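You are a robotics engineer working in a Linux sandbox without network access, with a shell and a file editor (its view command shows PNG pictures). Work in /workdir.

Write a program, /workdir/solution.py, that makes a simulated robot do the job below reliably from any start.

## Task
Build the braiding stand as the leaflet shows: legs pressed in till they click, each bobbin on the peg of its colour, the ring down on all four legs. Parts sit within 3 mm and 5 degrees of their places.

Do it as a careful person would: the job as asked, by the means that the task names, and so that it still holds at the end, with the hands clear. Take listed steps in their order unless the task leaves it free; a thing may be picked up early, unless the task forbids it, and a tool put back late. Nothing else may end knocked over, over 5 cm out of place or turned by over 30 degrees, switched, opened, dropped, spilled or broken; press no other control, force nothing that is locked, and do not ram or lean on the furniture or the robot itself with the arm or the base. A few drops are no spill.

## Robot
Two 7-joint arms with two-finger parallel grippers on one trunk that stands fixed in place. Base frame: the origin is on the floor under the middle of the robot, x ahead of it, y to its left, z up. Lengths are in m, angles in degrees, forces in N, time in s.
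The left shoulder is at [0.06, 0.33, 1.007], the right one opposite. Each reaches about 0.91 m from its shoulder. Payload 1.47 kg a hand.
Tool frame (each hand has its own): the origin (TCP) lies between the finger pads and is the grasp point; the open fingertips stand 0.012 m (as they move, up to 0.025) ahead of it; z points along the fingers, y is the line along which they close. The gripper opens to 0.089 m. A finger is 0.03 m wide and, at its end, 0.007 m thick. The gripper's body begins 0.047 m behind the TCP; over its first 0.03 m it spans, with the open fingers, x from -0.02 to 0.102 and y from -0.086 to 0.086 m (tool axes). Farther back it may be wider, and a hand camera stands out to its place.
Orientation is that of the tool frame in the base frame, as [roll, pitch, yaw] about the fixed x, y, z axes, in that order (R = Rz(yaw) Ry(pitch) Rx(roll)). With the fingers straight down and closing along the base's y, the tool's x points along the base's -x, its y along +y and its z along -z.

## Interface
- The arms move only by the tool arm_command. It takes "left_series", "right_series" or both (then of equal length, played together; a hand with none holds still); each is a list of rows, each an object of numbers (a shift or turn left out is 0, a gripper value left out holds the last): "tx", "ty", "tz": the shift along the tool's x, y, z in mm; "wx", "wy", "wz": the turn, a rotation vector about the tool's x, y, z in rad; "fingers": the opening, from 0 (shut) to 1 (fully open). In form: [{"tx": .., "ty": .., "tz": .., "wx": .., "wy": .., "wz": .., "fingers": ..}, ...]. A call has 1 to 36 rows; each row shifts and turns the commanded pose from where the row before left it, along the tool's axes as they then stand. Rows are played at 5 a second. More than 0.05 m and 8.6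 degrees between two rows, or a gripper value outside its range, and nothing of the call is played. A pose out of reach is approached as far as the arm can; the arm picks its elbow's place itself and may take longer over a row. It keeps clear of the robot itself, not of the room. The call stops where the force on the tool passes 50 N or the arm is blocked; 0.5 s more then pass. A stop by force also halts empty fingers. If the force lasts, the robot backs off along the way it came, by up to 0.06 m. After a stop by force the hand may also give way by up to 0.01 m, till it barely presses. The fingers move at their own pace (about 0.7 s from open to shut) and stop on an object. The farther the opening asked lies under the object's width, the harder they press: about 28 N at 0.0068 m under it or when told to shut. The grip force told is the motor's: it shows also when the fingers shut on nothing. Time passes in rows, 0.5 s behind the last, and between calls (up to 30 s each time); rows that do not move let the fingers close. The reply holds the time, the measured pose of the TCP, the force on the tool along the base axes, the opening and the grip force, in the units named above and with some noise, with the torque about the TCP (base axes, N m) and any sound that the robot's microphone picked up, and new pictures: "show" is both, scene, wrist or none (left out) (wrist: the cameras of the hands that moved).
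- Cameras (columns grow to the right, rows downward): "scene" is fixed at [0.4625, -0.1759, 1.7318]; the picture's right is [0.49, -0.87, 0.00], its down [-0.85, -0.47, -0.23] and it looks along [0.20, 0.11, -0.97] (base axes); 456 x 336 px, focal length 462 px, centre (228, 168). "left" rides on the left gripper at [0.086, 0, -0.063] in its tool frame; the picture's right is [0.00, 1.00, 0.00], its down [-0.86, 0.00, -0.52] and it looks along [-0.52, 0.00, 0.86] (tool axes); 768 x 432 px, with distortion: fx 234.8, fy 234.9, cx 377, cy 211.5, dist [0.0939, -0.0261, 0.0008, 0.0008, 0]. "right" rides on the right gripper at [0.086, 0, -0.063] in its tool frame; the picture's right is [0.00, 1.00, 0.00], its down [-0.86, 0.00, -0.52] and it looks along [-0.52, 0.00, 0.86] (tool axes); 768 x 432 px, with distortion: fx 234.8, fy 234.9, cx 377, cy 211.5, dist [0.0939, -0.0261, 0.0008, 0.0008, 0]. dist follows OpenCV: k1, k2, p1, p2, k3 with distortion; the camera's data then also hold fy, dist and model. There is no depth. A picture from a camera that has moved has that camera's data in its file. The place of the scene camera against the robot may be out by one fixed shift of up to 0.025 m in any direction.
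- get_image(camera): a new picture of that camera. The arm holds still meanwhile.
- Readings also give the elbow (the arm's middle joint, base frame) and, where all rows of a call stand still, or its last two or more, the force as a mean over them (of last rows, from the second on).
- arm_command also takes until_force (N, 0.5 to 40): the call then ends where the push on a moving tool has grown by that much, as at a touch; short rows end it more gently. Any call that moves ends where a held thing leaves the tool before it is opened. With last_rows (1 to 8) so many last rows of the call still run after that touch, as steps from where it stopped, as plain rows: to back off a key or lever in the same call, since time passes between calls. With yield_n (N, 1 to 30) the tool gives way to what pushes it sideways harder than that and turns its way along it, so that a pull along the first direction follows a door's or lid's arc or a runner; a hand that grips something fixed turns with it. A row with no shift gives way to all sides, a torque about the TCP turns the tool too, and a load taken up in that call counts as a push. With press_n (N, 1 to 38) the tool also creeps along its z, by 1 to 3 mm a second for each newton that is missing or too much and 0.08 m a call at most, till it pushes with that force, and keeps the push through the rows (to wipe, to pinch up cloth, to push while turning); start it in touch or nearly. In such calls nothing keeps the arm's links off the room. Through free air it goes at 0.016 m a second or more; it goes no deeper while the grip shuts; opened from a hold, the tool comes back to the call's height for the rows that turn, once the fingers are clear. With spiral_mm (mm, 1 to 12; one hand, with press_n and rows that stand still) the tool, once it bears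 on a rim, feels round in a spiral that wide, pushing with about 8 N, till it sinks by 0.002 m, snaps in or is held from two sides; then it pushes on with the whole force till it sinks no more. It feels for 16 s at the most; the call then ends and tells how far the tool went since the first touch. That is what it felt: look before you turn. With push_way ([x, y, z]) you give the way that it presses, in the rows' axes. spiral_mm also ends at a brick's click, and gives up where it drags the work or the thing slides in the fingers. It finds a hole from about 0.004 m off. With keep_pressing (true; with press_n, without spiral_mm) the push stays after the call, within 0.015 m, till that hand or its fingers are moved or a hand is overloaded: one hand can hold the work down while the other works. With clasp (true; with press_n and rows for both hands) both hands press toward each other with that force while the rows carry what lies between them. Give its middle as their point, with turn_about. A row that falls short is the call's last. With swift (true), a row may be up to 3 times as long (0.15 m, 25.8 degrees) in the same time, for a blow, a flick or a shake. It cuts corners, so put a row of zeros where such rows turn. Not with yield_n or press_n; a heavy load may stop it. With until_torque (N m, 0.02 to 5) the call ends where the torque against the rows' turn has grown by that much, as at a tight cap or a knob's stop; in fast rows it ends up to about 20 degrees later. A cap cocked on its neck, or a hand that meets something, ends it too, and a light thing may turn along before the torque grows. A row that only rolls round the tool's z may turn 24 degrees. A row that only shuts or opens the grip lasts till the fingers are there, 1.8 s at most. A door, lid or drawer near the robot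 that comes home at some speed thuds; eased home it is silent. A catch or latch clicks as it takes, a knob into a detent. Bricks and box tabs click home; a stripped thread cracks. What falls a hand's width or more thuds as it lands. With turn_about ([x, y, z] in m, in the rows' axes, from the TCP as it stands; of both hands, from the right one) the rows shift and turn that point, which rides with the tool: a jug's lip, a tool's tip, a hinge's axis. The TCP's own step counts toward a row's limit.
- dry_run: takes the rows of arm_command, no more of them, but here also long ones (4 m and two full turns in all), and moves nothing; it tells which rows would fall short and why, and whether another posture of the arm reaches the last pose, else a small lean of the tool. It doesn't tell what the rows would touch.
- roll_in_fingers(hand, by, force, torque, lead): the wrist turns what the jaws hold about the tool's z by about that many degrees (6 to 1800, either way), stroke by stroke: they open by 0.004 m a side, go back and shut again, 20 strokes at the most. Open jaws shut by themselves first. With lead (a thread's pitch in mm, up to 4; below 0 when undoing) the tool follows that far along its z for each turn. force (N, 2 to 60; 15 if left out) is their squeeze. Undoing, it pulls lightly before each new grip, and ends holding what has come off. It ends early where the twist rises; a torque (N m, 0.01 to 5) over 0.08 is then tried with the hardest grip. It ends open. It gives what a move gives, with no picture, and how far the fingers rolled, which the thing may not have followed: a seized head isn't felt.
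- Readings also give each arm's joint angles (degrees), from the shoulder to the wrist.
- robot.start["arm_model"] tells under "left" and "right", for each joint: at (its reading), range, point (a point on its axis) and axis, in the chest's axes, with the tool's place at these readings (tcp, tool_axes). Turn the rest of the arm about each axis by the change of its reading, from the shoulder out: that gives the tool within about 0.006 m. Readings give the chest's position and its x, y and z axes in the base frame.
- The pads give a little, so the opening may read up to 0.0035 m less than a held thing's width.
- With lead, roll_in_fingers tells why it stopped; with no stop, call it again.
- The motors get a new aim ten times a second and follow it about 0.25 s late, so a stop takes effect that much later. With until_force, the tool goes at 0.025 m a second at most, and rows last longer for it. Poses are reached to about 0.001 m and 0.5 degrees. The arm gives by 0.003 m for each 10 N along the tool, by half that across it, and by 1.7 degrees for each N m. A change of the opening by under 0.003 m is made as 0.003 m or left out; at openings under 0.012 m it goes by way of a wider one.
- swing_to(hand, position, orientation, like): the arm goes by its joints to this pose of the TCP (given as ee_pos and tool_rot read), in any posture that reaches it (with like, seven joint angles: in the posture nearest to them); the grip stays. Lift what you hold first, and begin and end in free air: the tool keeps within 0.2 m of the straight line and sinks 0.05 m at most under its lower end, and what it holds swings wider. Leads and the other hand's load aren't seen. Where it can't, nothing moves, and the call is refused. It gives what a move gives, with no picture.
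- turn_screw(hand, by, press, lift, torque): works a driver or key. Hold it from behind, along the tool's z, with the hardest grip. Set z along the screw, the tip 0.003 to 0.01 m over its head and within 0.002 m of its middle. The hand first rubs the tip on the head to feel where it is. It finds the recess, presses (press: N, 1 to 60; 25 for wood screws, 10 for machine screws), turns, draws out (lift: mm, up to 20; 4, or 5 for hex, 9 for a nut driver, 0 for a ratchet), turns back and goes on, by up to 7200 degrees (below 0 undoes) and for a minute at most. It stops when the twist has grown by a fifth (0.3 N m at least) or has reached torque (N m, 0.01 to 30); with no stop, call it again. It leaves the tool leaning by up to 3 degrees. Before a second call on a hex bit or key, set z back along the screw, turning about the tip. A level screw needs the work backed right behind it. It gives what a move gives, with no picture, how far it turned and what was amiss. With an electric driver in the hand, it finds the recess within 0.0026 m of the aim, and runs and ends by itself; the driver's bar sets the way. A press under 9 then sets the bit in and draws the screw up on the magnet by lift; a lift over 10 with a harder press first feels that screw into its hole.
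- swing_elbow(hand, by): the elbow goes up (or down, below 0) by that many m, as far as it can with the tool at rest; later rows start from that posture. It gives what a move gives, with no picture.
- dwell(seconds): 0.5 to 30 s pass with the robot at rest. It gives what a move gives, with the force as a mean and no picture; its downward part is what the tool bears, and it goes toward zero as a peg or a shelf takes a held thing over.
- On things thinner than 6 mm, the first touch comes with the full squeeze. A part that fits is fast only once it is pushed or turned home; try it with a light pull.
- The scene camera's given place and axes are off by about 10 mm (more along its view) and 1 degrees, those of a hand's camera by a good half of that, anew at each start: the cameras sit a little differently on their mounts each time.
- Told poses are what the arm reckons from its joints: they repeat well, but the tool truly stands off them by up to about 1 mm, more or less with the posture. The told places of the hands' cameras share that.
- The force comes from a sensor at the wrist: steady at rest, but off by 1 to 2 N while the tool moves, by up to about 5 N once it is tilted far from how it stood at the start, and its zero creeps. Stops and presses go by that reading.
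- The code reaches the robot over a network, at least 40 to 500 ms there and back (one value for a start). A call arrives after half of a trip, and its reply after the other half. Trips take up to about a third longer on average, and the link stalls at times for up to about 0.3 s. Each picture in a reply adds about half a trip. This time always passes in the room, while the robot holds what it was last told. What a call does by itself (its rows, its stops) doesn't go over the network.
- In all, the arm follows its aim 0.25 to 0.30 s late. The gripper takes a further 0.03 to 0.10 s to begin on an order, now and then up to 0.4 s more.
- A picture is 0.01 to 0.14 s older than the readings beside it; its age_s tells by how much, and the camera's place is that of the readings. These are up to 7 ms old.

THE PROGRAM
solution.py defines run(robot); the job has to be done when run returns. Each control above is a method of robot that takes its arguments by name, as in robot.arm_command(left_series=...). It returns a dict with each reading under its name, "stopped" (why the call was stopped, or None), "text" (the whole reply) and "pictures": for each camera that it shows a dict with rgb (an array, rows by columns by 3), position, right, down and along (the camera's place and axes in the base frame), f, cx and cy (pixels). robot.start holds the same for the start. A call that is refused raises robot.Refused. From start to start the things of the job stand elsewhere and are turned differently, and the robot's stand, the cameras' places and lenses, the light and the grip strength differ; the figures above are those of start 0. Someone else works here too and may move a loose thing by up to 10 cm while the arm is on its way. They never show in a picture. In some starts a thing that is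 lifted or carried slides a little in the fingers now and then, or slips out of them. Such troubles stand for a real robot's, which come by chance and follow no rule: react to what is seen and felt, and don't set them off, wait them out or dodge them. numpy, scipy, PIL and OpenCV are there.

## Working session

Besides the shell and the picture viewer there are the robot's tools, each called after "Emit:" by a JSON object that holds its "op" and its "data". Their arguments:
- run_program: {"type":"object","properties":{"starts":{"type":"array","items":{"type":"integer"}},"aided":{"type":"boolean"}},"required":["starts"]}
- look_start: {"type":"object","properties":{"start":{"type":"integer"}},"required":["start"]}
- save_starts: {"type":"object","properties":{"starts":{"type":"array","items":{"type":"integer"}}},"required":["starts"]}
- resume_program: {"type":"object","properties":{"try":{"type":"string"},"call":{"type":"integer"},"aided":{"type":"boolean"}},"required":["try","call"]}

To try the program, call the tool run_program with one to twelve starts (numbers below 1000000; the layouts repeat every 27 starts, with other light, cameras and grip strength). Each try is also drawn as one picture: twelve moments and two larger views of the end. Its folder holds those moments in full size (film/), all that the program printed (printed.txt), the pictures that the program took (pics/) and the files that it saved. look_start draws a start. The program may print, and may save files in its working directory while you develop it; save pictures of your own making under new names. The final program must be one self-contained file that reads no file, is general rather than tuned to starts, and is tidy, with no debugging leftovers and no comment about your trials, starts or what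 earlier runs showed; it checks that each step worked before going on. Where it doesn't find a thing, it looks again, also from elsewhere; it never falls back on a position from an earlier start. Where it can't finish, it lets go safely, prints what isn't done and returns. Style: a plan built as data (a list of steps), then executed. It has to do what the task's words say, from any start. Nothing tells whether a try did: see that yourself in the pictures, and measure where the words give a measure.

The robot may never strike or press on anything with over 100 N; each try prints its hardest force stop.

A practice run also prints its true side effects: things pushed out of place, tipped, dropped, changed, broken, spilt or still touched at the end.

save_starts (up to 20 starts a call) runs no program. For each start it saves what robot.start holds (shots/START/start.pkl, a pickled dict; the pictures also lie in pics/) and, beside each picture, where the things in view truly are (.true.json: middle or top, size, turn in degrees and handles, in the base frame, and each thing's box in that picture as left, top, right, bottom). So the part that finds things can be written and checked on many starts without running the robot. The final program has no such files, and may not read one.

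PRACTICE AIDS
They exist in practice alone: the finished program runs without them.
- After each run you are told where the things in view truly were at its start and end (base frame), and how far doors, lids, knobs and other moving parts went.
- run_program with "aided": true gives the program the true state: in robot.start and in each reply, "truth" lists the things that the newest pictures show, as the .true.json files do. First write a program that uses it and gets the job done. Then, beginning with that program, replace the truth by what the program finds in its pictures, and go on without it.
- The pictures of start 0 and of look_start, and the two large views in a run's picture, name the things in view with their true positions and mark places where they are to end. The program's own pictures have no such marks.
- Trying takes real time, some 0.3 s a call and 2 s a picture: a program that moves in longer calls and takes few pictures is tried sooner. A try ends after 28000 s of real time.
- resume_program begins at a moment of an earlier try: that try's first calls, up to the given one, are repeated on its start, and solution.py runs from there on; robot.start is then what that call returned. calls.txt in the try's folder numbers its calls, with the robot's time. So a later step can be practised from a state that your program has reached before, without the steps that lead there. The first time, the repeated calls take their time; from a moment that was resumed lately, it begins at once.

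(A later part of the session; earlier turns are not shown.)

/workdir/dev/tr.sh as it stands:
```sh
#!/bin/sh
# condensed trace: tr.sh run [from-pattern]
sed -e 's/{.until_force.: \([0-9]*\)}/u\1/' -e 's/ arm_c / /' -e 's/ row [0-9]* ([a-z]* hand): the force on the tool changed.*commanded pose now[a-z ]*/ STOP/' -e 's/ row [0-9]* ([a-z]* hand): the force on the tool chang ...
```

```bash
cd /workdir; cat src/a_shapes.py
```

```text
"""Builds the braiding stand: four legs, then four bobbins, then the ring.

The hand cameras are first calibrated on the base. Every part is found by fitting a model of
its shape to the pictures, and is looked at again before it is taken and before it is put in.
Grips and paths are chosen against the same models. Lengths are in m, forces in N, and poses
are 4 x 4 matrices in the base frame.
"""
import itertools
from copy import copy
from dataclasses import dataclass, replace

import cv2
import numpy as np
from scipy.ndimage import gaussian_filter1d
from scipy.spatial.transform import Rotation

UP = np.array([0.0, 0.0, 1.0])
RANDOM = np.random.default_rng(0)


# ---------------------------------------------------------------------------------- geometry

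def turned(vector):
    """The rotation matrix of a rotation vector."""
    return Rotation.from_rotvec(vector).as_matrix()


def pose_of(position=(0, 0, 0), rotation=np.eye(3)):
    """One pose, or a stack of them."""
    position, rotation = np.asarray(position, float), np.asarray(rotation, float)
    pose = np.zeros(np.broadcast_shapes(position.shape[:-1], rotation.shape[:-2]) + (4, 4))
    pose[..., :3, :3], pose[..., :3, 3], pose[..., 3, 3] = rotation, position, 1
    return pose


def inverse(pose):
    return np.linalg.inv(pose)


def placed(pose, points):
    """Points given in a frame, seen from outside that frame."""
    return points @ pose[..., :3, :3].swapaxes(-1, -2) + pose[..., None, :3, 3]


def shifted(pose, by):
    moved = pose.copy()
    moved[..., :3, 3] += by
    return moved


def nudged(pose, step):
    """A pose shifted by step[:3] and turned about its own origin by step[3:]."""
    return pose_of(pose[..., :3, 3] + step[..., :3], turned(step[..., 3:]) @ pose[..., :3, :3])


def gap(pose, target):
    """The step that nudges a pose onto a target."""
    twist = Rotation.from_matrix(target[:3, :3] @ pose[:3, :3].T).as_rotvec()
    return np.r_[target[:3, 3] - pose[:3, 3], twist]


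def length(vectors):
    return np.sqrt(np.einsum('...i,...i', vectors, vectors))


def unit(vectors):
    return vectors / np.maximum(length(vectors), 1e-9)[..., None]


def tilt_of(pose):
    """Degrees between a part's axis and the vertical, whichever end is up."""
    return np.degrees(np.arccos(np.minimum(np.abs(pose[..., 2, 2]), 1)))


def slant_of(pose):
    """Degrees between a part's axis and the vertical or the level, whichever is nearer."""
    return np.minimum(tilt_of(pose), 90 - tilt_of(pose))


def levelled(pose):
    """The nearest pose that stands upright or lies flat."""
    axis, tilt = pose[:3, 2] * np.sign(pose[2, 2] or 1), tilt_of(pose)
    return nudged(pose, np.r_[0, 0, 0, unit(np.cross(axis, UP)) * np.radians(tilt - 90 * (tilt > 45))])


def yaw_of(pose):
    return np.degrees(np.arctan2(pose[..., 1, 0], pose[..., 0, 0]))


def yawed(degrees):
    return turned(np.multiply.outer(np.radians(degrees), UP))


def on_level(pose, height):
    """A pose set upright at a height."""
    return pose_of((*pose[:2, 3], height), yawed(yaw_of(pose)))


# ------------------------------------------------------------------------------------ shapes

TABLE, WOOD, WALNUT, RED, GREEN, BLUE, YELLOW, HOLE, PRINT = range(9)
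COLOURS = {'green': GREEN, 'blue': BLUE, 'yellow': YELLOW, 'red': RED}


@dataclass
class Solid:
    """A cylinder along z, or a box, in the frame of its part."""
    paint: int
    centre: np.ndarray
    half: np.ndarray
    round: bool
    bore: float = 0.0
    outlined: bool = True

    def distance(self, points):
        offset = np.abs(points - self.centre)
        beyond = offset - self.half
        if self.round:
            radius = np.hypot(offset[..., 0], offset[..., 1])
            radial = radius - self.half[0]
            if self.bore:
                radial = np.maximum(radial, self.bore - radius)
            beyond = np.stack([radial, beyond[..., 2]], -1)
        return length(np.maximum(beyond, 0)) + np.minimum(beyond.max(-1), 0)

    def entry(self, eye, rays):
        """How many ray lengths from the eye each ray meets the solid; inf for a miss."""
        eye = eye - self.centre
        rays = np.where(np.abs(rays) < 1e-9, 1e-9, rays)
        near = (-np.sign(rays) * self.half - eye) / rays
        far = (np.sign(rays) * self.half - eye) / rays
        near, far = near.max(-1), far.min(-1)
        if self.round:
            square = (rays[..., :2] ** 2).sum(-1)
            middle = -(rays[..., :2] @ eye[:2]) / square
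            miss = eye[:2] @ eye[:2] - square * middle ** 2
            spread = np.sqrt(np.maximum(self.half[0] ** 2 - miss, 0) / square)
            near, far = np.maximum(near, middle - spread), np.minimum(far, middle + spread)
            if self.bore:
                spread = np.sqrt(np.maximum(self.bore ** 2 - miss, 0) / square)
                near = np.where(np.abs(near - middle) < spread, middle + spread, near)
        return np.where((near < far) & (near > 0), near, np.inf)

    def border(self, fractions):
        """Points around the middle of the side wall, and the wall's normals there."""
        if self.round:
            normals = yawed(360 * fractions)[:, :, 0]
            return self.centre + normals * self.half[0], normals
        side, along = np.divmod(4 * fractions, 1)
        axes = yawed(90 * side)
        spots = axes[:, :, 0] + axes[:, :, 1] * (1.7 * along[:, None] - 0.85)
        return self.centre + spots * self.half, axes[:, :, 0]

    def skin(self, count):
        """Random points on the wall and both ends, their normals and the area of each."""
        wall, normals = self.border(RANDOM.random(count))
        wall = wall + np.outer(RANDOM.uniform(-1, 1, count), self.half * UP)
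        flat = RANDOM.uniform(-1, 1, (count, 3)) * self.half * [1, 1, 0] + self.centre
        flat = flat[self.distance(flat) <= 0]
        ends = np.outer(RANDOM.choice([-1, 1], len(flat)), UP)
        girth = (np.pi if self.round else 4) * (self.half[0] + self.half[1])
        areas = np.r_[np.full(count, girth * 2 * self.half[2]),
                      np.full(len(flat), 8 * self.half[0] * self.half[1])]
        return np.vstack([wall, flat + ends * self.half]), np.vstack([normals, ends]), areas

    def outline(self, eye, creases):
        """Points of the silhouette seen from the eye, with tangents and outward directions.

        With `creases`, the edges that face the eye are given too.
        """
        pieces = []
        for end in (-1, 1):
            rim = end * self.half * UP
            count = int(np.clip(500 * self.half[0] / length(self.centre + rim - eye), 20, 80))
            wall, normals = self.border((np.arange(count) + 0.5) / count)
            wall_seen = ((eye - wall) * normals).sum(1) > 0
            end_seen = end * (eye[2] - self.centre[2]) > self.half[2]
            keep = wall_seen | end_seen if creases else wall_seen != end_seen
            pieces.append((wall[keep] + rim, np.cross(UP, normals[keep]), normals[keep]))
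        x, y, _ = eye - self.centre
        if self.round and self.half[2] > 0.005 and np.hypot(x, y) > 1.3 * self.half[0]:
            heights = np.arange(0.002 - self.half[2], self.half[2] - 0.001, 0.003)
            for side in (-1, 1):
                angle = np.arctan2(y, x) + side * np.arccos(self.half[0] / np.hypot(x, y))
                normal = np.tile([np.cos(angle), np.sin(angle), 0], (len(heights), 1))
                line = self.centre + normal * self.half[0] + np.outer(heights, UP)
                pieces.append((line, 0 * normal + UP, normal))
        return [np.vstack(column) for column in zip(*pieces)]


def cylinder(paint, radius, bottom, top, at=(0, 0), **options):
    bottom, top = sorted((bottom, top))
    return Solid(paint, np.array([*at, (bottom + top) / 2]),
                 np.array([radius, radius, (top - bottom) / 2]), True, **options)


def box(paint, size, bottom, top, at=(0, 0), **options):
    return Solid(paint, np.array([*at, (bottom + top) / 2]),
                 np.array([*size, top - bottom]) / 2, False, **options)


def spot(paint, radius, height, at=(0, 0)):
    """A round mark on a face: a coloured disc or the mouth of a hole."""
    return cylinder(paint, radius, height - 0.0001, height + 0.0001, at)


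class Shape:
    """What a kind of part looks like (solids) and what the hand must keep clear of (hull)."""

    def __init__(self, solids, hull, keys=(), flat=False):
        self.solids, self.hull, self.keys, self.flat = solids, hull, keys, flat
        self.radius = max(length(np.abs(solid.centre) + solid.half) for solid in solids)
        signs = np.array(list(itertools.product((-1, 1), repeat=3)))
        self.corners = np.vstack([solid.centre + signs * solid.half for solid in solids])
        columns = []
        for solid in solids:
            points, normals, areas = solid.skin(1000)
            bare = np.ones(len(points), bool) if not flat else normals[:, 2] > -0.5
            for other in solids:
                bare &= other.distance(points + 0.00005 * normals) > 0
            weight = 8 if solid.paint == HOLE else 4 if solid.paint in keys else 1
            columns.append((points[bare], normals[bare], np.full(bare.sum(), solid.paint), weight * areas[bare]))
        points, normals, paints, weights = (np.concatenate(column) for column in zip(*columns))
        drawn = np.searchsorted(np.cumsum(weights), (np.arange(160) + 0.5) / 160 * weights.sum())
        self.points, self.normals, self.paints = points[drawn], normals[drawn], paints[drawn]


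CORNERS = [np.array(corner) for corner in [(1, -1), (1, 1), (-1, -1), (-1, 1)]]
HOLES = [0.0389 * corner for corner in CORNERS]
PEGS = {name: 0.0742 * corner for name, corner in zip(COLOURS, CORNERS)}
BASE_TOP, PEG_TOP = 0.024, 0.046
LEG_RADIUS, LEG_END, LEG_SHOULDER = 0.0108, 0.0585, 0.0435
BOBBIN_RADIUS, BOBBIN_END = 0.0178, 0.02
RING_RADIUS, RING_BORE, RING_FACE = 0.08, 0.029, 0.009
LEG_SEAT, BOBBIN_SEAT, RING_SEAT = 0.067, 0.044, 0.118
BOARD_TOP, RAIL_TOP, RAIL_OFFSET, LEG_STORED = 0.011, 0.031, 0.036, 0.0735
SLOTS = (-0.087, -0.029, 0.029, 0.087)
REST_TOP, LEAFLET_SLOPE = 0.027, 54


def base_shape():
    plate = box(WOOD, (0.1996, 0.1996), 0.001, BASE_TOP)
    pegs = [cylinder(WOOD, 0.004, BASE_TOP, PEG_TOP, at, outlined=False) for at in PEGS.values()]
    marks = [spot(COLOURS[name], 0.0213, BASE_TOP, at) for name, at in PEGS.items()]
    marks += [spot(HOLE, 0.0078, BASE_TOP, at) for at in HOLES]
    return Shape([plate, *pegs, *marks], [plate, *pegs], tuple(COLOURS.values()), flat=True)


def board_shape():
    solids = [box(WOOD, (0.244, 0.136), 0, BOARD_TOP), box(WOOD, (0.238, 0.036), 0, RAIL_TOP, (0, RAIL_OFFSET))]
    pins = [cylinder(WOOD, 0.004, BOARD_TOP, 0.025, (x, -0.034)) for x in SLOTS]
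    return Shape(solids, solids + pins, (WOOD,), flat=True)


def rest_shape():
    plate = box(WOOD, (0.17, 0.17), 0, 0.011)
    rails = [box(WOOD, (0.15, 0.014), 0, REST_TOP, (0, y)) for y in (-0.058, 0.058)]
    rails += [box(WOOD, (0.014, 0.15), 0, REST_TOP, (x, 0)) for x in (-0.058, 0.058)]
    return Shape([plate], [plate, *rails], flat=True)


def leaflet_shape():
    sheet = [box(PRINT, (0.33, 0.44), -0.004, 0, (0.165, 0))]
    return Shape(sheet, sheet, flat=True)


def leg_shape():
    solids = [cylinder(WALNUT, LEG_RADIUS, -LEG_SHOULDER, LEG_SHOULDER)]
    solids += [cylinder(WALNUT, 0.008, end * LEG_SHOULDER, end * LEG_END) for end in (-1, 1)]
    return Shape(solids, [cylinder(WALNUT, LEG_RADIUS, -LEG_END, LEG_END)], (WALNUT,))


def bobbin_shape(paint):
    solids = [cylinder(paint, 0.0163, -0.0128, 0.0128)]
    for end in (-1, 1):
        solids += [cylinder(WOOD, BOBBIN_RADIUS, end * 0.0128, end * 0.0185),
                   cylinder(WOOD, 0.016, end * 0.0185, end * BOBBIN_END, outlined=False),
                   spot(HOLE, 0.0043, end * BOBBIN_END)]
    return Shape(solids, [cylinder(WOOD, BOBBIN_RADIUS, -BOBBIN_END, BOBBIN_END)], (paint,))


def ring_shape():
    rim = cylinder(WOOD, 0.0797, -0.0074, 0.0074, bore=RING_BORE)
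    faces = cylinder(WOOD, 0.078, -RING_FACE, RING_FACE, bore=0.031, outlined=False)
    holes = [spot(HOLE, 0.0079, end * RING_FACE, at) for at in HOLES for end in (-1, 1)]
    return Shape([rim, faces, *holes], [cylinder(WOOD, RING_RADIUS, -RING_FACE, RING_FACE, bore=RING_BORE)], (HOLE,))


class Thing:
    """A part in the room. Its pose is None while it is not known where it is."""

    def __init__(self, name, kind, shape):
        self.name, self.kind, self.shape = name, kind, shape
        self.pose = self.last_pose = None
        self.since = 0  # the first picture that shows it where it is now
        self.given_up = False  # looked for from everywhere in vain
        self.riders = {}  # the parts that stand on it, with their poses in its frame

    def at(self, pose):
        """A stand-in for the thing, at another pose."""
        stand_in = copy(self)
        stand_in.pose = pose
        return stand_in

    def distance(self, points):
        local = placed(inverse(self.pose), points)
        return np.min([solid.distance(local) for solid in self.shape.hull], 0)

    def laden_shape(self):
        """Its shape together with the parts that stand on it."""
        solids = [replace(solid, centre=solid.centre + pose[:3, 3])
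                  for rider, pose in self.riders.items() for solid in rider.shape.solids]
        keys = {key for thing in [self, *self.riders] for key in thing.shape.keys} - {WOOD, HOLE}
        return Shape(self.shape.solids + solids, self.shape.hull, sorted(keys), True) if solids else self.shape

    def entry(self, eye, rays):
        """The distance to this thing along each ray, and the paint met there."""
        local = inverse(self.pose)
        eye, rays = placed(local, eye[None])[0], rays @ local[:3, :3].T
        entries = np.array([solid.entry(eye, rays) for solid in self.shape.solids])
        return entries.min(0), np.array([solid.paint for solid in self.shape.solids])[entries.argmin(0)]


def hand_balls(opening):
    """Balls (x, y, z, radius) in the tool frame that cover fingers, gripper, camera and wrist."""
    half = 500 * opening
    out = np.sqrt(55 ** 2 - (half - 9) ** 2) - 42
    balls = [(92, 0, -73, 22), (70, 0, -92, 16), (50, 0, -108, 16), (0, 0, -90, 31),
             (0, 0, -165, 42), (0, 0, -205, 47), (0, 0, -247, 55), (0, 0, -290, 55)]
    for side in (-1, 1):
        for z, radius in ((9, 3.8), (3, 4), (-4, 4.7), (-12, 5.4), (-21, 6)):
            balls += [(x, side * (half + radius), out + z, radius) for x in np.linspace(radius - 15.8, 15.8 - radius, 4)]
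        root, knuckle = np.array([half + 12, out - 30]), np.array([42 + 0.75 * half, 1.5 * out - 61.5])
        for y, z in (root, (root + knuckle) / 2, knuckle, (knuckle + [35, -100]) / 2):
            balls.append((0, side * y, z, 12))
        balls += [(x, side * y, -58, 13) for x in (-11, 11) for y in (11, 33)]
        balls += [(0, side * 22, -90, 31), (0, side * 16, -125, 38)]
        balls += [(-47, side * 7, z, 16) for z in (-86, -101)]
    return np.array(balls) / 1000
```

```bash
cd /workdir; cat src/b_vision.py; sed -n 1,28p src/d_plan.py
```

```text
# ---------------------------------------------------------------------------------- pictures

# The tint of each paint, as (log red/green, log blue/green) less the table's, and its spread.
TINTS = {TABLE: ((0, 0), 0.05), WOOD: ((0.17, -0.2), 0.06), WALNUT: ((0.33, -0.25), 0.085),
         RED: ((1.1, 0.19), 0.22), GREEN: ((-0.66, -0.43), 0.19), BLUE: ((-0.5, 0.78), 0.22),
         YELLOW: ((0.13, -1.0), 0.17)}
TABLE_HEIGHT = 0.74
WORK_AREA = np.array([[0.42, -0.68], [0.92, 0.58]])


def sample(image, pixels):
    x, y = np.moveaxis(np.float32(pixels), -1, 0)
    return cv2.remap(np.asarray(image, np.float32), x, y, cv2.INTER_LINEAR, borderMode=cv2.BORDER_REPLICATE)


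def in_work_area(points):
    return ((points[..., :2] > WORK_AREA[0]) & (points[..., :2] < WORK_AREA[1])).all(-1)


@dataclass
class Camera:
    """What is learnt about a hand's camera: how it sits on its mount and how it tints the table."""
    mount: np.ndarray
    tint: np.ndarray = None


class View:
    """One picture, freed of distortion, with a map for each paint of how well the pixels match it."""

    def __init__(self, picture, camera, tool, opening, number):
        self.camera, self.number = camera, number
        axes = np.column_stack([picture['right'], picture['down'], picture['along']])
        self.told = pose_of(picture['position'], Rotation.from_matrix(axes).as_matrix())
        self.focal, self.middle = picture['f'], np.array([picture['cx'], picture['cy']])
        self.size = np.array(picture['rgb'].shape[1::-1])
        lens = np.array([[self.focal, 0, self.middle[0]], [0, picture['fy'], self.middle[1]], [0, 0, 1]])
        pinhole = lens * [[1, 1, 1], [1, self.focal / picture['fy'], 1], [1, 1, 1]]
        x, y = cv2.initUndistortRectifyMap(lens, np.array(picture['dist']), None, pinhole,
                                           self.size.tolist(), cv2.CV_32F)
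        self.rgb = cv2.remap(picture['rgb'], x, y, cv2.INTER_CUBIC, borderMode=cv2.BORDER_REPLICATE)
        self.inside = (np.minimum(x, y) > 3) & (x < self.size[0] - 4) & (y < self.size[1] - 4)
        self.grid = np.stack(np.meshgrid(*(np.arange(0, count, 2, np.int16) for count in self.size)), -1)
        balls = hand_balls(opening)
        balls = balls[(balls[:, 2] > -0.085) & (np.abs(balls[:, 0]) < 0.03)]
        self.balls = np.c_[placed(tool, balls[:, :3]), balls[:, 3] + 0.0015]  # what hides things
        self.matches = self.match_paints().astype(np.float16)
        self.carried = []  # what the hand held at the time

    @property
    def pose(self):
        return self.told @ self.camera.mount

    @property
    def eye(self):
        return self.pose[:3, 3]

    def project(self, points):
        """Pixels of points, their depths, and whether they fall within the picture."""
        local = placed(inverse(self.pose), points)
        depth = np.maximum(local[..., 2], 0.01)
        pixels = local[..., :2] * (self.focal / depth)[..., None] + self.middle
        pixels = np.clip(pixels, 0, self.size - 1)
        whole = pixels.astype(int)
        return pixels, depth, self.inside[whole[..., 1], whole[..., 0]] & (depth > 0.02)

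    def rays(self, pixels):
        """Rays through pixels, of unit depth."""
        plane = (pixels - self.middle) / self.focal
        return np.concatenate([plane, np.ones_like(plane[..., :1])], -1) @ self.pose[:3, :3].T

    def at_height(self, pixels, height):
        """Where the rays through pixels meet a level plane."""
        rays = self.rays(pixels)
        return self.eye + rays * ((height - self.eye[2]) / np.minimum(rays[..., 2], -1e-3))[..., None]

    def softened(self):
        """The logarithm of the slightly blurred colours."""
        return np.log(cv2.GaussianBlur(np.float32(self.rgb), (0, 0), 1.0) + 4)

    def match_paints(self):
        soft = self.softened()
        tints, light = soft[..., [0, 2]] - soft[..., [1]], soft.mean(-1)
        work = in_work_area(self.at_height(self.grid, TABLE_HEIGHT))
        if self.camera.tint is None:
            self.camera.tint = table_tint(tints[::2, ::2][work])
        tints -= self.camera.tint
        matches = np.zeros((PRINT + 1, *light.shape), np.float32)
        for paint, (tint, spread) in TINTS.items():
            offsets, way = tints - np.float32(tint), unit(np.float32(tint))
            squares = (offsets ** 2).sum(-1) - (paint >= RED) * 0.8 * np.maximum(offsets @ way, 0) ** 2
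            matches[paint] = np.exp(-0.5 * squares / spread ** 2) * 0.1 / spread
        dark = np.clip((np.percentile(light[::2, ::2][work], 70) - light - 0.45) / 0.6, 0, 1)
        matches[WALNUT] *= 0.1 + 2 * dark
        matches[WOOD] *= 1 - 0.7 * dark
        matches /= matches.sum(0) + 0.02
        closed = cv2.morphologyEx(light, cv2.MORPH_CLOSE, np.ones((41, 41), np.uint8))
        matches[HOLE] = np.clip((closed - light - 0.1) / 0.35, 0, 1) * (1 - matches[RED:HOLE].sum(0))
        matches[PRINT] = 1
        return matches

    def in_sight(self, points, things):
        """Which points are hidden neither by things nor by the fingers."""
        rays = points - self.eye
        reach, ways = length(rays), unit(rays)
        centres, radii = self.balls[:, :3] - self.eye, self.balls[:, 3]
        along = ways @ centres.T
        free = ~((length(centres) ** 2 - along ** 2 < radii ** 2) & (along < reach[:, None] + radii)).any(1)
        for thing in things + self.carried:
            centre = thing.pose[:3, 3] - self.eye
            near = free & (centre @ centre - (ways @ centre) ** 2 < thing.shape.radius ** 2)
            if near.any():
                free[near] = thing.entry(self.eye, ways[near])[0] > reach[near] - 0.001
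        return free

    def backdrop(self, things):
        """The depth and the paint that things account for, at every second pixel."""
        rays = self.rays(self.grid)
        depth, paint = np.full(rays.shape[:2], np.inf), np.full(rays.shape[:2], TABLE)
        for thing in things + self.carried:
            pixels, _, _ = self.project(placed(thing.pose, thing.shape.corners))
            low, high = (pixels.min(0) // 2).astype(int), (pixels.max(0) // 2 + 1).astype(int)
            window = np.s_[low[1]:high[1], low[0]:high[0]]
            entry, met = thing.entry(self.eye, rays[window].reshape(-1, 3))
            entry, met = entry.reshape(depth[window].shape), met.reshape(depth[window].shape)
            paint[window] = np.where(entry < depth[window], met, paint[window])
            depth[window] = np.minimum(entry, depth[window])
        for (x, y, z), radius in zip(placed(inverse(self.pose), self.balls[:, :3]), self.balls[:, 3]):
            if z > radius:
                centre = (np.array([x, y]) * self.focal / z + self.middle) / 2
                size = 0.5 * self.focal * radius * np.sqrt(x * x + y * y + z * z) / z ** 2
                cv2.circle(depth, centre.round().astype(int).tolist(), int(size + 0.5), 0, -1)
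        return depth, paint


def table_tint(tints):
    """The commonest tint that has the tint of wood beside it."""
    bins = np.arange(-0.8, 0.8, 0.01)
    counts = cv2.GaussianBlur(np.histogram2d(*tints.T, [bins, bins])[0], (0, 0), 2)
    beside = np.roll(counts, [-round(100 * step) for step in TINTS[WOOD][0]], (0, 1))
    peak = np.unravel_index((counts * np.sqrt(beside)).argmax(), counts.shape)
    return np.float32(bins[list(peak)] + 0.005)


# ---------------------------------------------------------------------- finding by the colours

class Evidence:
    """How much better a paint would explain each pixel of a view than the known things do."""

    def __init__(self, view, known):
        self.view = view
        self.depth, paint = view.backdrop(known)
        matches = np.float32(view.matches[:, ::2, ::2])
        explained = np.take_along_axis(matches, paint[None], 0)[0] + 0.4 * matches[WALNUT] * (paint == WOOD)
        around = cv2.dilate((1 << paint).astype(np.uint16), np.ones((3, 3), np.uint8))
        self.gains = np.array([matches[k] * (around >> k & 1 == 0) - explained * (paint != k) for k in range(PRINT)])
        self.gains[WOOD] -= 0.5 * matches[HOLE] * (paint == TABLE)
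        self.gains[HOLE] = np.where(paint < WALNUT, 2 * matches[HOLE] - 0.7, -0.3)

    def weigh(self, shape, poses):
        """For each pose: what its visible surface gains, and how much of the surface is visible."""
        points = placed(poses, shape.points)
        pixels, depth, inside = self.view.project(points)
        facing = -np.einsum('...i,...i', shape.normals @ poses[..., :3, :3].swapaxes(-1, -2), unit(points - self.view.eye))
        cells = np.minimum(pixels / 2 + 0.5, self.view.size // 2 - 1).astype(int)
        cells = cells[..., 1], cells[..., 0]
        weights = np.maximum(facing, 0) * (inside & (self.depth[cells] > depth - 0.012))
        return (weights * self.gains[(shape.paints, *cells)]).mean(-1), weights.mean(-1)

    def clues(self, paint):
        """Pixels of a paint that nothing known accounts for."""
        strong = ((self.gains[paint] > 0.5) & (self.depth > 0)).astype(np.uint8)
        pixels = self.view.grid[cv2.erode(strong, np.ones((2, 2), np.uint8)) > 0]
        return pixels[in_work_area(self.view.at_height(pixels, TABLE_HEIGHT + 0.03))]


def lowest_point(shape, poses):
    """How far a round part reaches below its middle."""
    radius, _, half = shape.hull[0].half
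    upright = np.minimum(np.abs(poses[..., 2, 2]), 1)
    return half * upright + radius * np.sqrt(1 - upright ** 2)


def guesses(shape, evidence, table, count):
    """Resting poses that put some point of a shape on an unexplained pixel of that point's paint."""
    batches = []
    for source, paint in itertools.product(evidence, shape.keys):
        clues = source.clues(paint)
        if not len(clues):
            continue
        tilts = RANDOM.choice([0, 0, np.pi / 2, 0.4, 0.8, 1.2], count) * (not shape.flat)
        if shape.hull[0].bore:
            tilts *= 0.3
        poses = pose_of((0, 0, table), yawed(RANDOM.uniform(0, 360, count)) @ turned(np.outer(tilts, [0, 1, 0]))
                        @ yawed(RANDOM.uniform(0, 360, count)))
        if not shape.flat:
            poses[:, 2, 3] += lowest_point(shape, poses) + RANDOM.choice([0, 0, 0.011, 0.024], count)
        points = placed(poses, RANDOM.choice(shape.points[shape.paints == paint], (count, 1)))[:, 0]
        poses[:, :3, 3] += source.view.at_height(RANDOM.choice(clues, count), points[:, 2]) - points
        batches.append(poses)
    return RANDOM.permutation(np.concatenate(batches))[:count] if batches else np.empty((0, 4, 4))


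def climb(merits, poses, spread):
    """The best pose found by scattering ever closer around the best so far."""
    for kept, shrink in ((60, 1), (40, 0.8), (24, 0.6), (12, 0.4), (8, 0.3), (6, 0.2), (4, 0.15)):
        best = poses[np.argsort(-merits(poses))[:kept]]
        steps = RANDOM.normal(size=(500, 6)) * spread * shrink
        poses = np.concatenate([best, nudged(RANDOM.choice(best, len(steps)), steps)])
    return poses[merits(poses).argmax()]


def search(shape, evidence, table, rejected):
    """The pose that the colours speak for most, away from the rejected ones; None without a clue."""
    def merits(trials):
        merit = sum(source.weigh(shape, trials)[0] for source in evidence) - ~in_work_area(trials[:, :3, 3])
        for pose in rejected:
            merit -= (length(trials[:, :3, 3] - pose[:3, 3]) < 0.015) & (np.abs(trials[:, :3, 2] @ pose[:3, 2]) > 0.9)
        if not shape.flat:
            height = trials[:, 2, 3] - lowest_point(shape, trials) - table
            merit -= 10 * (np.maximum(-0.002 - height, 0) + np.maximum(height - 0.11, 0))
        return merit

    freedom = np.array([1, 1, 0, 0, 0, 1] if shape.flat else [1, 1, 0.7, 0.7, 0.7, 1])
    poses = guesses(shape, evidence, table, 3000)
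    return climb(merits, poses, freedom * np.repeat([0.007, 0.008 / shape.radius], 3)) if len(poses) else None


def search_leaflet(views, behind):
    """The sloping sheet, somewhere behind a point, on which the print of all views coincides."""
    points = np.array([(x, y, 0) for x in np.arange(0.01, 0.15, 0.014) for y in np.arange(-0.2, 0.201, 0.0125)])
    prints = [np.clip(cv2.GaussianBlur(light, (0, 0), 1.5) - cv2.GaussianBlur(light, (0, 0), 10), -0.3, 0.3)
              for light in (view.softened().mean(-1) for view in views)]

    def merits(trials):
        projections = [view.project(placed(trials, points)) for view in views]
        values = np.array([sample(image, pixels) * inside for image, (pixels, _, inside) in zip(prints, projections)])
        return (values.sum(0) ** 2 - (values ** 2).sum(0)).sum(-1)

    x, y, yaw = np.reshape(np.meshgrid(np.arange(0.1, 0.36, 0.005), [-0.08, 0, 0.08], np.arange(-12, 13, 3)), (3, -1))
    poses = pose_of(behind + np.c_[x, y, 0 * x], yawed(yaw) @ turned([0, -np.radians(LEAFLET_SLOPE), 0]))
    return climb(merits, poses, np.array([0.003, 0.03, 0, 0, 0, 0.02]))


def agreement(shape, evidence, pose):
    """The gain per visible surface (from -1 to 1), and the share of the surface that is visible."""
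    gain, visible = np.sum([source.weigh(shape, pose) for source in evidence], 0)
    return gain / (visible + 0.02), visible


# ----------------------------------------------------------------------- fitting to the edges

def visible_outline(thing, view, others, creases=False):
    """The points of a thing's outline that a view shows: places, pixels, outward normals, paints."""
    eye = placed(inverse(thing.pose), view.eye[None])[0]
    pieces = [(*solid.outline(eye, creases), solid.paint) for solid in thing.shape.solids if solid.outlined or creases]
    paints = np.concatenate([np.full(len(piece[0]), piece[3]) for piece in pieces])
    points, tangents, outwards = (np.vstack([piece[k] for piece in pieces]) @ thing.pose[:3, :3].T for k in range(3))
    points = points + thing.pose[:3, 3]
    pixels, _, keep = view.project(points)
    keep &= view.in_sight(points + 0.0004 * outwards, [thing, *others])
    if thing.riders:
        keep &= view.in_sight(points - 0.002 * outwards, others)
    normals = unit(view.project(points + 0.0001 * tangents)[0] - pixels)[:, ::-1] * [1, -1]
    normals *= np.sign(((view.project(points + 0.0001 * outwards)[0] - pixels) * normals).sum(1))[:, None]
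    return points[keep], pixels[keep], normals[keep], paints[keep]


def crispness(thing, view, soft, shifts):
    """For each of some shifts of a thing, how well its edges lie on edges of their own direction (0 to 1)."""
    points, _, normals, _ = visible_outline(thing, view, [], creases=True)
    if not len(points):
        return np.zeros(len(shifts))
    pixels, depth, _ = view.project(points + shifts[:, None])
    leeway = np.maximum(0.8, 0.0004 * view.focal / depth)[..., None]
    lines = np.concatenate([pixels + side * leeway * normals for side in (-1, 0, 1)])
    across, along = (length(sample(soft, lines + way) - sample(soft, lines - way))
                     for way in (normals, normals[:, ::-1] * [1, -1]))
    ratings = np.maximum(across - along, 0) / (across + along + 0.03)
    return ratings.reshape(3, len(shifts), -1).max(0).sum(1) / (len(points) + 5)


def match_edges(thing, view, others, window):
    """Pairs the visible outline of a thing with edges in a view, at most `window` pixels off.

    Returns the outline's points, the normals in the picture, the edge pixels and their weights.
    """
    points, pixels, normals, paints = visible_outline(thing, view, others)
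    if not len(points):
        return None
    steps = np.arange(-window - 3, window + 3.1, 0.5)
    lines = pixels[:, None] + steps[:, None] * normals[:, None]
    colours = sample(view.rgb, lines)
    slope = length(gaussian_filter1d(colours, 1.6, axis=1, order=1))
    match = np.zeros(slope.shape, np.float32)
    for paint in np.unique(paints):
        match[paints == paint] = sample(view.matches[paint], lines[paints == paint])
    match = gaussian_filter1d(match, 1.5, axis=1)
    inner, outer, before, peak, after = match[:, 2:-10], match[:, 10:-2], slope[:, 5:-7], slope[:, 6:-6], slope[:, 7:-5]
    contrast = peak / (colours[:, 6:-6].mean(-1) + 15)
    rating = contrast / (contrast + 0.04) * (inner + 0.1) * (1.25 - outer) * ((peak >= before) & (peak > after))
    best = (rating * np.exp(-0.7 * (steps[6:-6] / window) ** 2)).argmax(1)
    before, peak, after, rating = (values[np.arange(len(best)), best] for values in (before, peak, after, rating))
    offsets = steps[6:-6][best] + 0.25 * np.clip((before - after) / (before - 2 * peak + after - 1e-6), -1, 1)
    return points, normals, pixels + offsets[:, None] * normals, np.minimum(rating / 0.4, 1)


def refine(thing, views, others, windows, expected, spread, axes=np.eye(3), cameras=()):
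    """Fits a thing's pose, and the mounts of the given cameras, to the edges in the views.

    `spread` is how far the pose may be from `expected` along and about the `axes`. Returns for
    each view how many points of the outline lie on an edge, and how many are visible.
    """
    firmness = np.diag(1 / np.concatenate([spread] + [[0.015] * 3 + [0.02] * 3] * len(cameras)) ** 2)
    basis = np.kron(np.eye(2), axes)
    firmness[:6, :6] = basis @ firmness[:6, :6] @ basis.T
    for window in windows:
        pairs = [(view, match_edges(thing, view, others, window)) for view in views]
        start = inverse(thing.pose)
        for _ in range(3):
            normal = firmness.copy()
            pull = firmness @ np.concatenate([gap(thing.pose, expected)] + [gap(camera.mount, np.eye(4)) for camera in cameras])
            support = []
            for view, pair in pairs:
                if pair is None:
                    support.append((0, 0))
                    continue
                points, normals, edges, weights = pair
                points = placed(thing.pose @ start, points)
                pixels, depth, _ = view.project(points)
                misses = ((edges - pixels) * normals).sum(1)
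                slopes = np.c_[normals * view.focal, -(normals * (pixels - view.middle)).sum(1)] / depth[:, None]
                slopes = slopes @ view.pose[:3, :3].T
                rows = [slopes, np.cross(points - thing.pose[:3, 3], slopes)]
                for camera in cameras:
                    own = -view.told[:3, :3] * (camera is view.camera)
                    rows += [slopes @ own, np.cross(points - view.eye, slopes) @ own]
                rows = np.hstack(rows)
                near = np.abs(misses) < np.maximum(1.2, 0.0005 * view.focal / depth)
                support.append((np.sum(near & (weights > 0.25)), len(misses)))
                weights = weights / (1 + (misses / max(0.5, 0.3 * window)) ** 2) / 1.5 ** 2
                normal += rows.T @ (rows * weights[:, None])
                pull += rows.T @ (misses * weights)
            step = np.linalg.solve(normal, pull).reshape(-1, 6)
            thing.pose = nudged(thing.pose, step[0])
            for camera, change in zip(cameras, step[1:]):
                camera.mount = nudged(camera.mount, change)
    return np.array(support)


# --------------------------------------------------------------------------- grips and paths

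HANDS = ('left', 'right')
DOWN = np.diag([1.0, -1.0, -1.0])
HOVER, CARRY_STEP = 0.05, 0.012
SLACK = {'leg': 0.008, 'bobbin': 0.007, 'ring': 0.022}
TIP = np.array([-0.015, 0, 0.0245])  # the leading edge of the shut fingers of a leaning hand


def aimed(heading, tilt, roll=0):
    """The tool's axes when it leans by `tilt` toward `heading`, with its camera on top."""
    angles = np.stack(np.broadcast_arrays(heading, -np.asarray(tilt), roll), -1)
    return Rotation.from_euler('ZYX', angles, degrees=True).as_matrix() @ DOWN


def angles_of(tools):
    """Heading, tilt and roll: the inverse of aimed()."""
    rotation = tools[..., :3, :3] @ DOWN
    return (yaw_of(rotation), np.degrees(np.arcsin(np.clip(rotation[..., 2, 0], -1, 1))),
            np.degrees(np.arctan2(rotation[..., 2, 1], rotation[..., 2, 2])))


def way_in(tools):
    """The most upward direction along which the open fingers can come and go."""
    across = tools[..., :3, 1]
    return unit(UP - across * across[..., 2:])
```

```bash
cd /workdir; dev/tr.sh 029_start40 | cut -c1-190 | tail -75
```

```text
20 31s l 9 [.6185 .1865 1.0202|-5.0 25.1 0.0] o88.9 F [-0.2 0.3 0. ]
23 36s l 13 [.6591 .2378 1.0200|-65.0 55.0 0.1] o88.9 F [-0.1 -0.2 -0.2] J [-32 15 29 106 57 53 -103] 
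26 40s l 9 [.6287 .0158 1.0199|-44.9 24.9 0.2] o88.9 F [-0.2 0.3 0.3]
29 44s l 12 [.5183 .0266 1.0201|4.7 52.1 0.3] o88.9 F [0.1 0.2 -0.1] J [17 -4 25 127 -67 37 97] 
 calib True base err[-0.9 -0. 0.2] t0.0/0 y0.2 .740202812061109 [array([-4.7, -2.9, -2.3, -0.1, 0.1, -0.1]), array([5.9, 1.4, -9.2, -0. , -0.4, 0.7])]
 find 8 ring err[-0.3 -0.5 0.4] t0.2/0 y0.0
 find 8 leg board err[-0.6 -0.3 0.2] t0.0/0
 find 8 green bobbin err[-0.9 0.4 0.7] t32.8/33
 find 8 blue bobbin err[-0.6 -0.4 0.3] t0.0/0
 find 8 yellow bobbin err[-0.5 -0.6 0.2] t0.0/0
 find 8 red bobbin err[-0.6 -0.3 0.3] t0.0/0
== press in the leg by the green peg
 CHOOSE leg left cost 0.1 final [.5692 .2064 .8172|-15.1 40.0 0.1] [.7016 -.0846 .8110|-30.0 40.0 -0.0] .0216
32 68s l 8 [.5688 .2063 1.0199|-14.9 40.0 -0.2] o39.1 F [-0.2 0. -0.2]
 look 10 ?leg err[-0.7 -0.4 0.4] t0.1/0
34 76s l 8 u6 [.5689 .2064 .8871|-14.9 40.0 -0.2] o39.1 F [-0.3 0.4 0.2]
 look 11 leg err[-0.8 -0.4 0.5] t0.2/0
36 79s l 2 [.5692 .2063 .8766|-15.3 39.8 0.5] o39.1 F [-0.1 0.2 0.3]
37 82s l 4 u6 [.5687 .2068 .8172|-15.3 39.8 0.4] o39.1 F [-0.1 0.3 0.4]
38 84s l 1 [.5687 .2068 .8173|-15.3 39.8 0.4] o21.7 F [-0.1 0.3 0.4]
39 86s l 6 [.5692 .2065 .8668|-15.3 39.8 0.5] o21.7 F [-0.4 0.3 0. ]
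 held 12 0.74 leg err[-1.6 -0.6 -0.1] t0.3/0 chg [0.1 -0.3 -0. -0.1 -0. 0. ]
 look 12 
 CHOOSE leg left cost 0.1 final [.5692 .2065 .8668|-15.3 39.8 0.5] [.7015 -.0844 .8111|-27.1 40.0 0.1] .0217
 INJECTED DROP leg [.5837 .1742 .8711|-16.6 39.8 0.3]
42 90s l 4 [.5837 .1753 .8713|-16.7 39.8 0.4] o36.1 F [0.3 3. 0.9]
43 92s l 1 [.5840 .1750 .8715|-16.7 39.9 0.5] o15.6 F [0.4 2.8 1.2]
 MISHAP the hand was stopped on its way
 CHOOSE leg left cost 0.1 final [.5840 .1750 .8715|-16.7 39.9 0.5] [.7015 -.0844 .8111|-27.1 40.0 0.1] .0217
45 96s l 26 [.5879 .0829 .8602|-19.6 39.8 -0.0] o0.0 F [0.4 0.8 0. ] J [33 20 2 127 61 -12 -48] row 9 (left hand): the held thing left the tool; the commanded pose is now the measured one
 MISHAP the leg has slipped out of the fingers
 find 0 leg LOST
47 98s l 4 [.5875 .0829 .9202|-19.7 39.9 -0.1] o0.0 F [-0.2 0.3 0.1]
48 101s l 8 [.6319 .0193 .9208|-44.9 25.1 0.1] o88.9 F [-0.5 0.4 0.5]
 look 13 LOST leg board LOST leg LOST leg LOST leg LOST green bobbin LOST blue bobbin LOST red bobbin
 find 1 leg LOST
51 104s l 2 [.6318 .0192 .9398|-44.9 25.0 0.1] o88.9 F [-0.3 0. 0. ]
52 107s l 13 [.5220 .0294 .9405|4.6 52.0 0.3] o88.9 F [-0.2 0.3 -0.1] J [124 52 -82 134 43 8 23] 
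 look 14 
 find 2 leg err[-1.2 -0.3 -14.3] t0.0/0
Traceback (most recent call last):
 File "solution.py", line 1974, in run
 try: _run(_Proxy(robot))
 ~~~~^^^^^^^^^^^^^^^
 File "solution.py", line 1901, in run
 if not attempt(builder, step):
 ~~~~~~~^^^^^^^^^^^^^^^
 File "solution.py", line 1966, in attempt
 _log('==', step.title); ok = _attempt(b, step)
 ~~~~~~~~^^^^^^^^^
 File "solution.py", line 1891, in attempt
 step.action(builder, *step.arguments)
 ~~~~~~~~~~~^^^^^^^^^^^^^^^^^^^^^^^^^^
 File "solution.py", line 1827, in fill
 move, thing = self.choose(free, room.base.pose @ seat.pose)
 ~~~~~~~~~~~^^^^^^^^^^^^^^^^^^^^^^^^^^^^^^^^^^
 File "solution.py", line 1947, in g
 r = f(self, *a, **k)
 File "solution.py", line 1624, in choose
 options = [(self.planner.next_move(thing, goal, self.holder, self.grip), thing) for thing in things]
 ~~~~~~~~~~~~~~~~~~~~~~^^^^^^^^^^^^^^^^^^^^^^^^^^^^^^^^^^^^^
 File "solution.py", line 1175, in next_move
 start = self.stop(thing, thing.pose, grips)
 File "solution.py", line 1141, in stop
 tools = alike(thing, pose) @ grips.poses[:, None]
 ~~~~~^^^^^^^^^^^^^
 File "solution.py", line 1057, in alike
 return squared(pose) @ pose_of(rotation=np.concatenate([spins, spins @ DOWN]))
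 ~~~~~~~^^^^^^
 File "solution.py", line 1047, in squared
 axis = pose[:3, 2] * np.sign(pose[2, 2] or 1)
 ~~~~^^^^^^^
TypeError: 'NoneType' object is not subscriptable

real 172.44431400299072 cpu 3.457330554
```

```bash
cd /workdir; dev/tr.sh 029_start38 | cut -c1-170 | grep -n -B22 -A3 "has not gone in" | head -120
```

```text
100- held 22 0.3 leg err[3.4 -10.5 50. ] t0.1/14 chg [0. 0. 0. 0. 0. 0.]
101- look 22 base err[0.6 -0. 0.1] t0.0/0 y-0.1
102- MISHAP the leg has shifted in the fingers
103-99 189s swing l 0 [.6604 -.0305 1.0206|-10.0 39.8 -0.2] o16.1 F [0.1 0.7 -1.1] J [45 21 -14 96 -21 27 40] 
104-101 193s r 16 [.6810 -.2414 1.0501|79.5 62.1 0.6] o88.8 F [-0.5 -0.1 -0.3] J [4 28 -21 84 71 87 -112] 
105-104 196s r 6 [.5804 -.2407 1.0497|49.6 62.1 0.1] o88.8 F [-0.1 -0.3 -0.3]
106- ASIDE 0.71 leg err[-1.8 -4.1 10.6] t6.1/8
107-106 199s swing r 0 [.4598 -.3603 1.0204|15.1 35.0 -0.1] o88.8 F [-0.4 -0.7 0.1] J [-10 -36 1 153 26 33 -42] 
108- CHOOSE leg left cost 0.0 final [.6608 -.0314 1.0202|-10.1 40.1 -0.1] [.6337 -.1102 .8711|-41.3 34.1 -0.4] .0221
109-108 205s l 18 [.6342 -.1101 .9215|-41.2 34.4 -0.6] o16.1 F [-0.5 -0.2 -0.8] J [23 33 15 94 -11 19 2] 
110- held 25 0.53 leg err[-6.4 0.3 8.5] t6.2/4 chg [-3.7 3.2 -1.9 4.3 4.8 -0.1]
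111- look 25 base err[-0.2 -0. 0. ] t0.0/0 y-0.0
112- CHOOSE leg left cost 0.1 final [.6342 -.1101 .9215|-41.2 34.4 -0.6] [.6311 -.1087 .8720|-41.3 40.5 -0.5] .0221
113-111 208s l 3 [.6313 -.1088 .9213|-41.4 40.6 -0.2] o16.1 F [-0.3 -0.1 -1.1]
114- held 26 0.68 leg err[-7.5 1. 8.3] t0.2/8 chg [0.3 -0.2 1. 0. 0. 0. ]
115- look 26 base err[-0. 0.1 0.2] t0.0/0 y-0.0
116- slide_in [.6310 -.1084 .8711|-41.3 40.6 -0.5]
117-113 212s l 3 u5 [.6306 -.1081 .8961|-41.5 40.6 -0.2] o16.1 F [-0.3 0. -0.9]
118-114 213s l 29 u8 [.6324 -.1091 .8954|-41.7 41.4 0.2] o16.1 F [-0.5 0.2 0. ] J STOP
119-115 215s l 5 [.6319 -.1095 .9657|-41.7 41.5 0.1] o16.1 F [-0.5 -0.5 -0.9]
120- held 27 0.68 leg err[-5.5 -0.4 7.8] t1.0/7 chg [-0.6 -0.2 -1.1 -0. 0. -0. ]
121- look 27 
122: MISHAP the leg has not gone in
123-117 217s l 3 [.6325 -.1092 1.0201|-41.6 41.5 0.1] o16.1 F [-0.1 0. -0.7]
124-118 219s swing l 0 [.6612 -.0306 1.0204|-10.2 40.0 -0.0] o16.1 F [-0.2 0.3 -0.6] J [37 21 -5 95 -28 28 44] 
125-120 223s r 16 [.6816 -.2413 1.0498|80.0 62.0 -0.1] o88.8 F [-0.1 -0.2 -0.4] J [5 28 -21 84 71 87 -112] 
126-123 226s r 6 [.5801 -.2408 1.0496|49.6 61.9 0.2] o88.8 F [-0.1 0.1 0.2]
127- ASIDE 0.71 leg err[-0.7 -3. 8.5] t4.4/6
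128-125 229s swing r 0 [.4601 -.3602 1.0199|14.9 34.9 -0.0] o88.8 F [0. 0.4 0.1] J [-10 -36 1 153 26 33 -42] 
129- CHOOSE leg left cost 0.0 final [.6608 -.0313 1.0201|-10.3 40.0 0.0] [.6306 -.1125 .8726|-26.5 35.6 -0.5] .0221
130-127 235s l 18 [.6307 -.1124 .9230|-26.3 35.5 -0.8] o16.1 F [0. 0. -1.] J [34 32 3 94 -23 19 30] 
131- held 30 0.59 leg err[-5.8 -0.7 7.1] t5.9/3 chg [-4.7 1. -1.3 2.6 5.2 -0.1]
132- look 30 base err[0.1 -0.3 0.3] t0.1/0 y-0.0 LOST yellow bobbin
133- CHOOSE leg left cost 0.1 final [.6307 -.1124 .9230|-26.3 35.5 -0.8] [.6294 -.1110 .8731|-26.4 41.4 -0.5] .0221
134-130 238s l 3 [.6292 -.1112 .9230|-26.5 41.7 -0.3] o16.1 F [-0.2 0.2 -0.9]
135- held 31 0.66 leg err[-5.6 -1.3 5.9] t0.3/7 chg [-0. -0. -1.3 0. 0. 0. ]
136- look 31 base err[-0. -0.2 -0. ] t0.0/0 y0.0
137- slide_in [.6293 -.1109 .8741|-26.4 41.4 -0.5]
138-132 241s l 3 u5 [.6295 -.1112 .8999|-26.5 41.6 -0.3] o16.1 F [-0.1 0.2 -0.8]
139-133 243s l 29 u8 [.6303 -.1120 .8952|-26.5 41.8 -0.3] o16.1 F [0.2 0.3 -0.1] J STOP
140-134 246s l 10 {'press_n': 9} [.6316 -.1124 .8951|-26.7 43.0 -0.0] o16.1 F [-0.9 0.9 9.1]
141-135 263s l 10 {'press_n': 9, 'spiral_mm': 4} [.6314 -.1162 .8923|-26.4 43.0 1.2] o16.1 F [0.4 2.9 6.4] J the left tool went since the first touch: [-.0004, -.0038, -.0026
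142-136 264s l 11 u4 [.6315 -.1160 .8923|-26.4 43.0 1.1] o16.1 F [0.2 0.7 -0.6] J STOP
143-137 266s l 5 [.6311 -.1165 .9625|-26.3 43.1 1.0] o16.1 F [0.1 0.4 -0.9]
144- held 32 0.69 leg err[-3. -1.8 2.7] t2.0/5 chg [-0.3 -0.7 -0. -0. -0. -0. ]
145- look 32 
146: MISHAP the leg has not gone in
147-139 268s l 3 [.6306 -.1166 1.0200|-26.3 43.1 1.0] o16.1 F [-0.2 0.4 -1.1]
148-140 269s swing l 0 [.6599 -.0309 1.0210|-9.8 40.0 0.0] o16.1 F [-0.4 0.6 -0.8] J [41 21 -9 96 -25 28 43] 
149-142 274s r 17 [.6813 -.2412 1.0497|79.5 62.0 0.6] o88.8 F [-0.2 0.4 0.1] J [4 28 -21 84 71 87 -112] 
150-145 276s r 6 [.5802 -.2404 1.0499|50.2 62.0 -0.3] o88.8 F [0.1 0.1 0. ]
151- ASIDE 0.71 leg err[0.4 -1.9 7.1] t1.6/2
152-147 280s swing r 0 [.4597 -.3606 1.0204|15.0 35.0 0.2] o88.8 F [-0.3 -0.4 0.1] J [-10 -36 1 153 26 33 -42] 
153- CHOOSE leg left cost 0.0 RELAY [.6607 -.0310 1.0201|-9.9 40.0 0.0] [.7364 .1580 .8767|-11.5 38.4 -0.4] .0221
154-149 287s l 26 [.7374 .1581 .9263|-11.3 38.5 -0.2] o16.1 F [-0.1 0.6 -1. ] J [10 27 3 104 -14 10 14] 
155- held 35 0.61 leg err[-3.6 -1.1 5.7] t5.0/2 chg [-3.9 -0.3 -1.4 1. 5. -0. ]
156- look 35 
157- CHOOSE leg left cost 0.2 RELAY [.7374 .1581 .9263|-11.3 38.5 -0.2] [.7348 .1594 .8772|-11.5 43.5 -0.4] .0221
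158-152 292s l 3 [.7354 .1584 .9270|-11.5 43.5 -0.5] o16.1 F [0.1 0.7 -0.9]
159- held 36 0.68 leg err[-4.1 -1.4 5.6] t0.1/5 chg [0.1 0.8 -0.7 0. -0. -0. ]
160- look 36 
161- slide_in [.7347 .1586 .8779|-11.5 43.4 -0.4]
162-154 295s l 3 u5 [.7346 .1584 .9034|-11.5 43.4 -0.5] o16.1 F [0.2 0.7 -1. ]
163-155 296s l 29 u8 [.7357 .1589 .8990|-11.5 44.0 -0.3] o15.6 F [0. 0.8 -0.9] J STOP
164-156 299s l 10 {'press_n': 9} [.7369 .1579 .8987|-12.0 44.8 0.4] o15.6 F [-0.3 0.5 8. ]
165-157 316s l 10 {'press_n': 9, 'spiral_mm': 4} [.7360 .1580 .8979|-12.3 44.6 0.3] o16.1 F [-1.9 -0.1 7.4] J the left tool went since the first touch: [-.0007, .0002, -.0006
166-158 317s l 11 u4 [.7369 .1587 .8983|-11.1 44.7 -0.2] o15.6 F [-0.4 0.7 -0.4] J STOP
167-159 319s l 5 [.7366 .1588 .9679|-11.1 44.8 -0.2] o15.6 F [0.4 0.7 -0.9]
168- held 37 0.66 leg err[-2.6 -0.7 3.3] t1.4/3 chg [-0.2 -0.8 -0.5 -0. -0. -0. ]
169- look 37 
170: MISHAP the leg has not gone in
171-161 322s l 3 [.7373 .1589 1.0205|-11.1 44.8 -0.3] o15.6 F [0.1 0.7 -1. ]
172-162 323s swing l 0 [.6610 -.0313 1.0196|-10.0 39.7 0.0] o15.6 F [-0.5 0.7 -1.1] J [41 21 -8 95 -25 28 42] 
173-164 327s r 16 [.6807 -.2411 1.0498|79.5 62.0 0.6] o88.8 F [-0.2 -0.4 0.2] J [4 28 -21 84 71 87 -112] 
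```

```bash
cd /workdir; dev/tr.sh 029_start35 | cut -c1-200 | grep -n -B8 -A8 "REFUSED" | head -50
```

```text
276-248 560s r 4 u6 [.6053 -.1318 .8000|14.8 40.0 0.1] o45.5 F [-0.6 1.3 -0.6]
277-249 562s r 1 [.6051 -.1322 .8004|15.0 40.0 0.1] o36.1 F [-0.6 1.5 -0.6]
278-250 564s r 6 [.6048 -.1315 .8508|15.0 40.0 0.1] o36.1 F [-0.5 1.3 -1.1]
279- held 59 0.71 yellow bobbin err[-2. -1.9 -1.8] t0.1/0 chg [-0.9 -2.3 -2.8 0. -0. -0. ]
280- look 59 
281- CHOOSE yellow bobbin right cost 0.7 final [.6048 -.1315 .8508|15.0 40.0 0.1] [.6313 -.1672 .8031|30.6 39.9 0.1] .0361
282-252 DRY right hand would fall short: row 3 (row 3: joint 3 at its end (1 is at the shoulder); short by 0.007 m and 2.0 degrees; another posture of the arm reaches the last pose)
283-253 568s r 7 [.6041 -.1323 1.0192|15.0 40.0 -0.0] o36.1 F [-0.1 1.2 -1.1]
284:254 swing_to REFUSED it found no way there; nothing moved
285- MISHAP the robot refused: it found no way there; nothing moved
286-255 570s r 4 [.6313 -.1670 1.0201|30.7 40.1 0.3] o36.1 F [-0.3 1. -0.6]
287:256 swing_to REFUSED it found no way there; nothing moved
288- MISHAP the robot refused: it found no way there; nothing moved
289- CHOOSE yellow bobbin right cost 0.7 final [.6313 -.1670 1.0201|30.7 40.1 0.3] [.6313 -.1672 .8031|30.6 39.9 0.1] .0361
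290-258 578s r 24 [.6304 -.1674 .8629|30.7 40.0 0.2] o36.1 F [-0.2 1.5 -0.9] J [-147 -31 143 111 -90 -33 79] 
291-259 579s r 2 u6 [.6305 -.1680 .8527|30.3 39.6 0.1] o36.1 F [-0.1 1.1 -0.8]
292- held 60 0.7 yellow bobbin err[-1.3 -1.6 -1.2] t0.4/1 chg [-0.2 0.2 0.7 0. -0. -0. ]
293- look 60 base err[-1.2 -1.4 -1.5] t0.0/0 y0.4
294- slide_in [.6295 -.1667 .8004|31.0 40.0 -0.0]
295-261 583s r 3 u5 [.6295 -.1669 .8325|31.0 40.0 -0.0] o36.1 F [-0.4 1.3 -0.8]
```

```bash
cd /workdir; for r in runs/0*; do if grep -q "INJECTED DROP ring" $r/trace.txt 2>/dev/null; then echo "$r: $(grep 'INJECTED DROP ring' $r/trace.txt | cut -c22-70) => $(tail -n 3 $r/printed.txt | tr '\n' ' ' | cut -c1-170)"; fi; done; echo; grep -l "held thing left" runs/0*/trace.txt | wc -l
```

```text
runs/029_start35:  [0.6789 -0.1463 0.9234|12.6 9.2 0.5] => put the yellow bobbin on its peg: the robot refused: it found no way there; nothing moved. put the ring down on the legs: the ring has slipped out of the fingers. The sta
runs/029_start36:  [0.6705 -0.1966 0.9240|-1.8 9.6 0.3] => put the ring down on the legs: the ring is not to be found. put the ring down on the legs: the ring is not to be found. Not done: put the ring down on the legs; check the
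runs/029_start37:  [0.6642 -0.1611 0.9245|3.2 9.8 0.2] => put the ring down on the legs: the ring is not to be found. put the ring down on the legs: the ring is not to be found. Not done: put the ring down on the legs; check the
runs/029_start38:  [0.6433 -0.2634 0.9139|-14.1 9.9 0.1] => press in the leg by the yellow peg: the leg has not gone in. put the ring down on the legs: the ring has slipped out of the fingers. The stand is built. 

14
```

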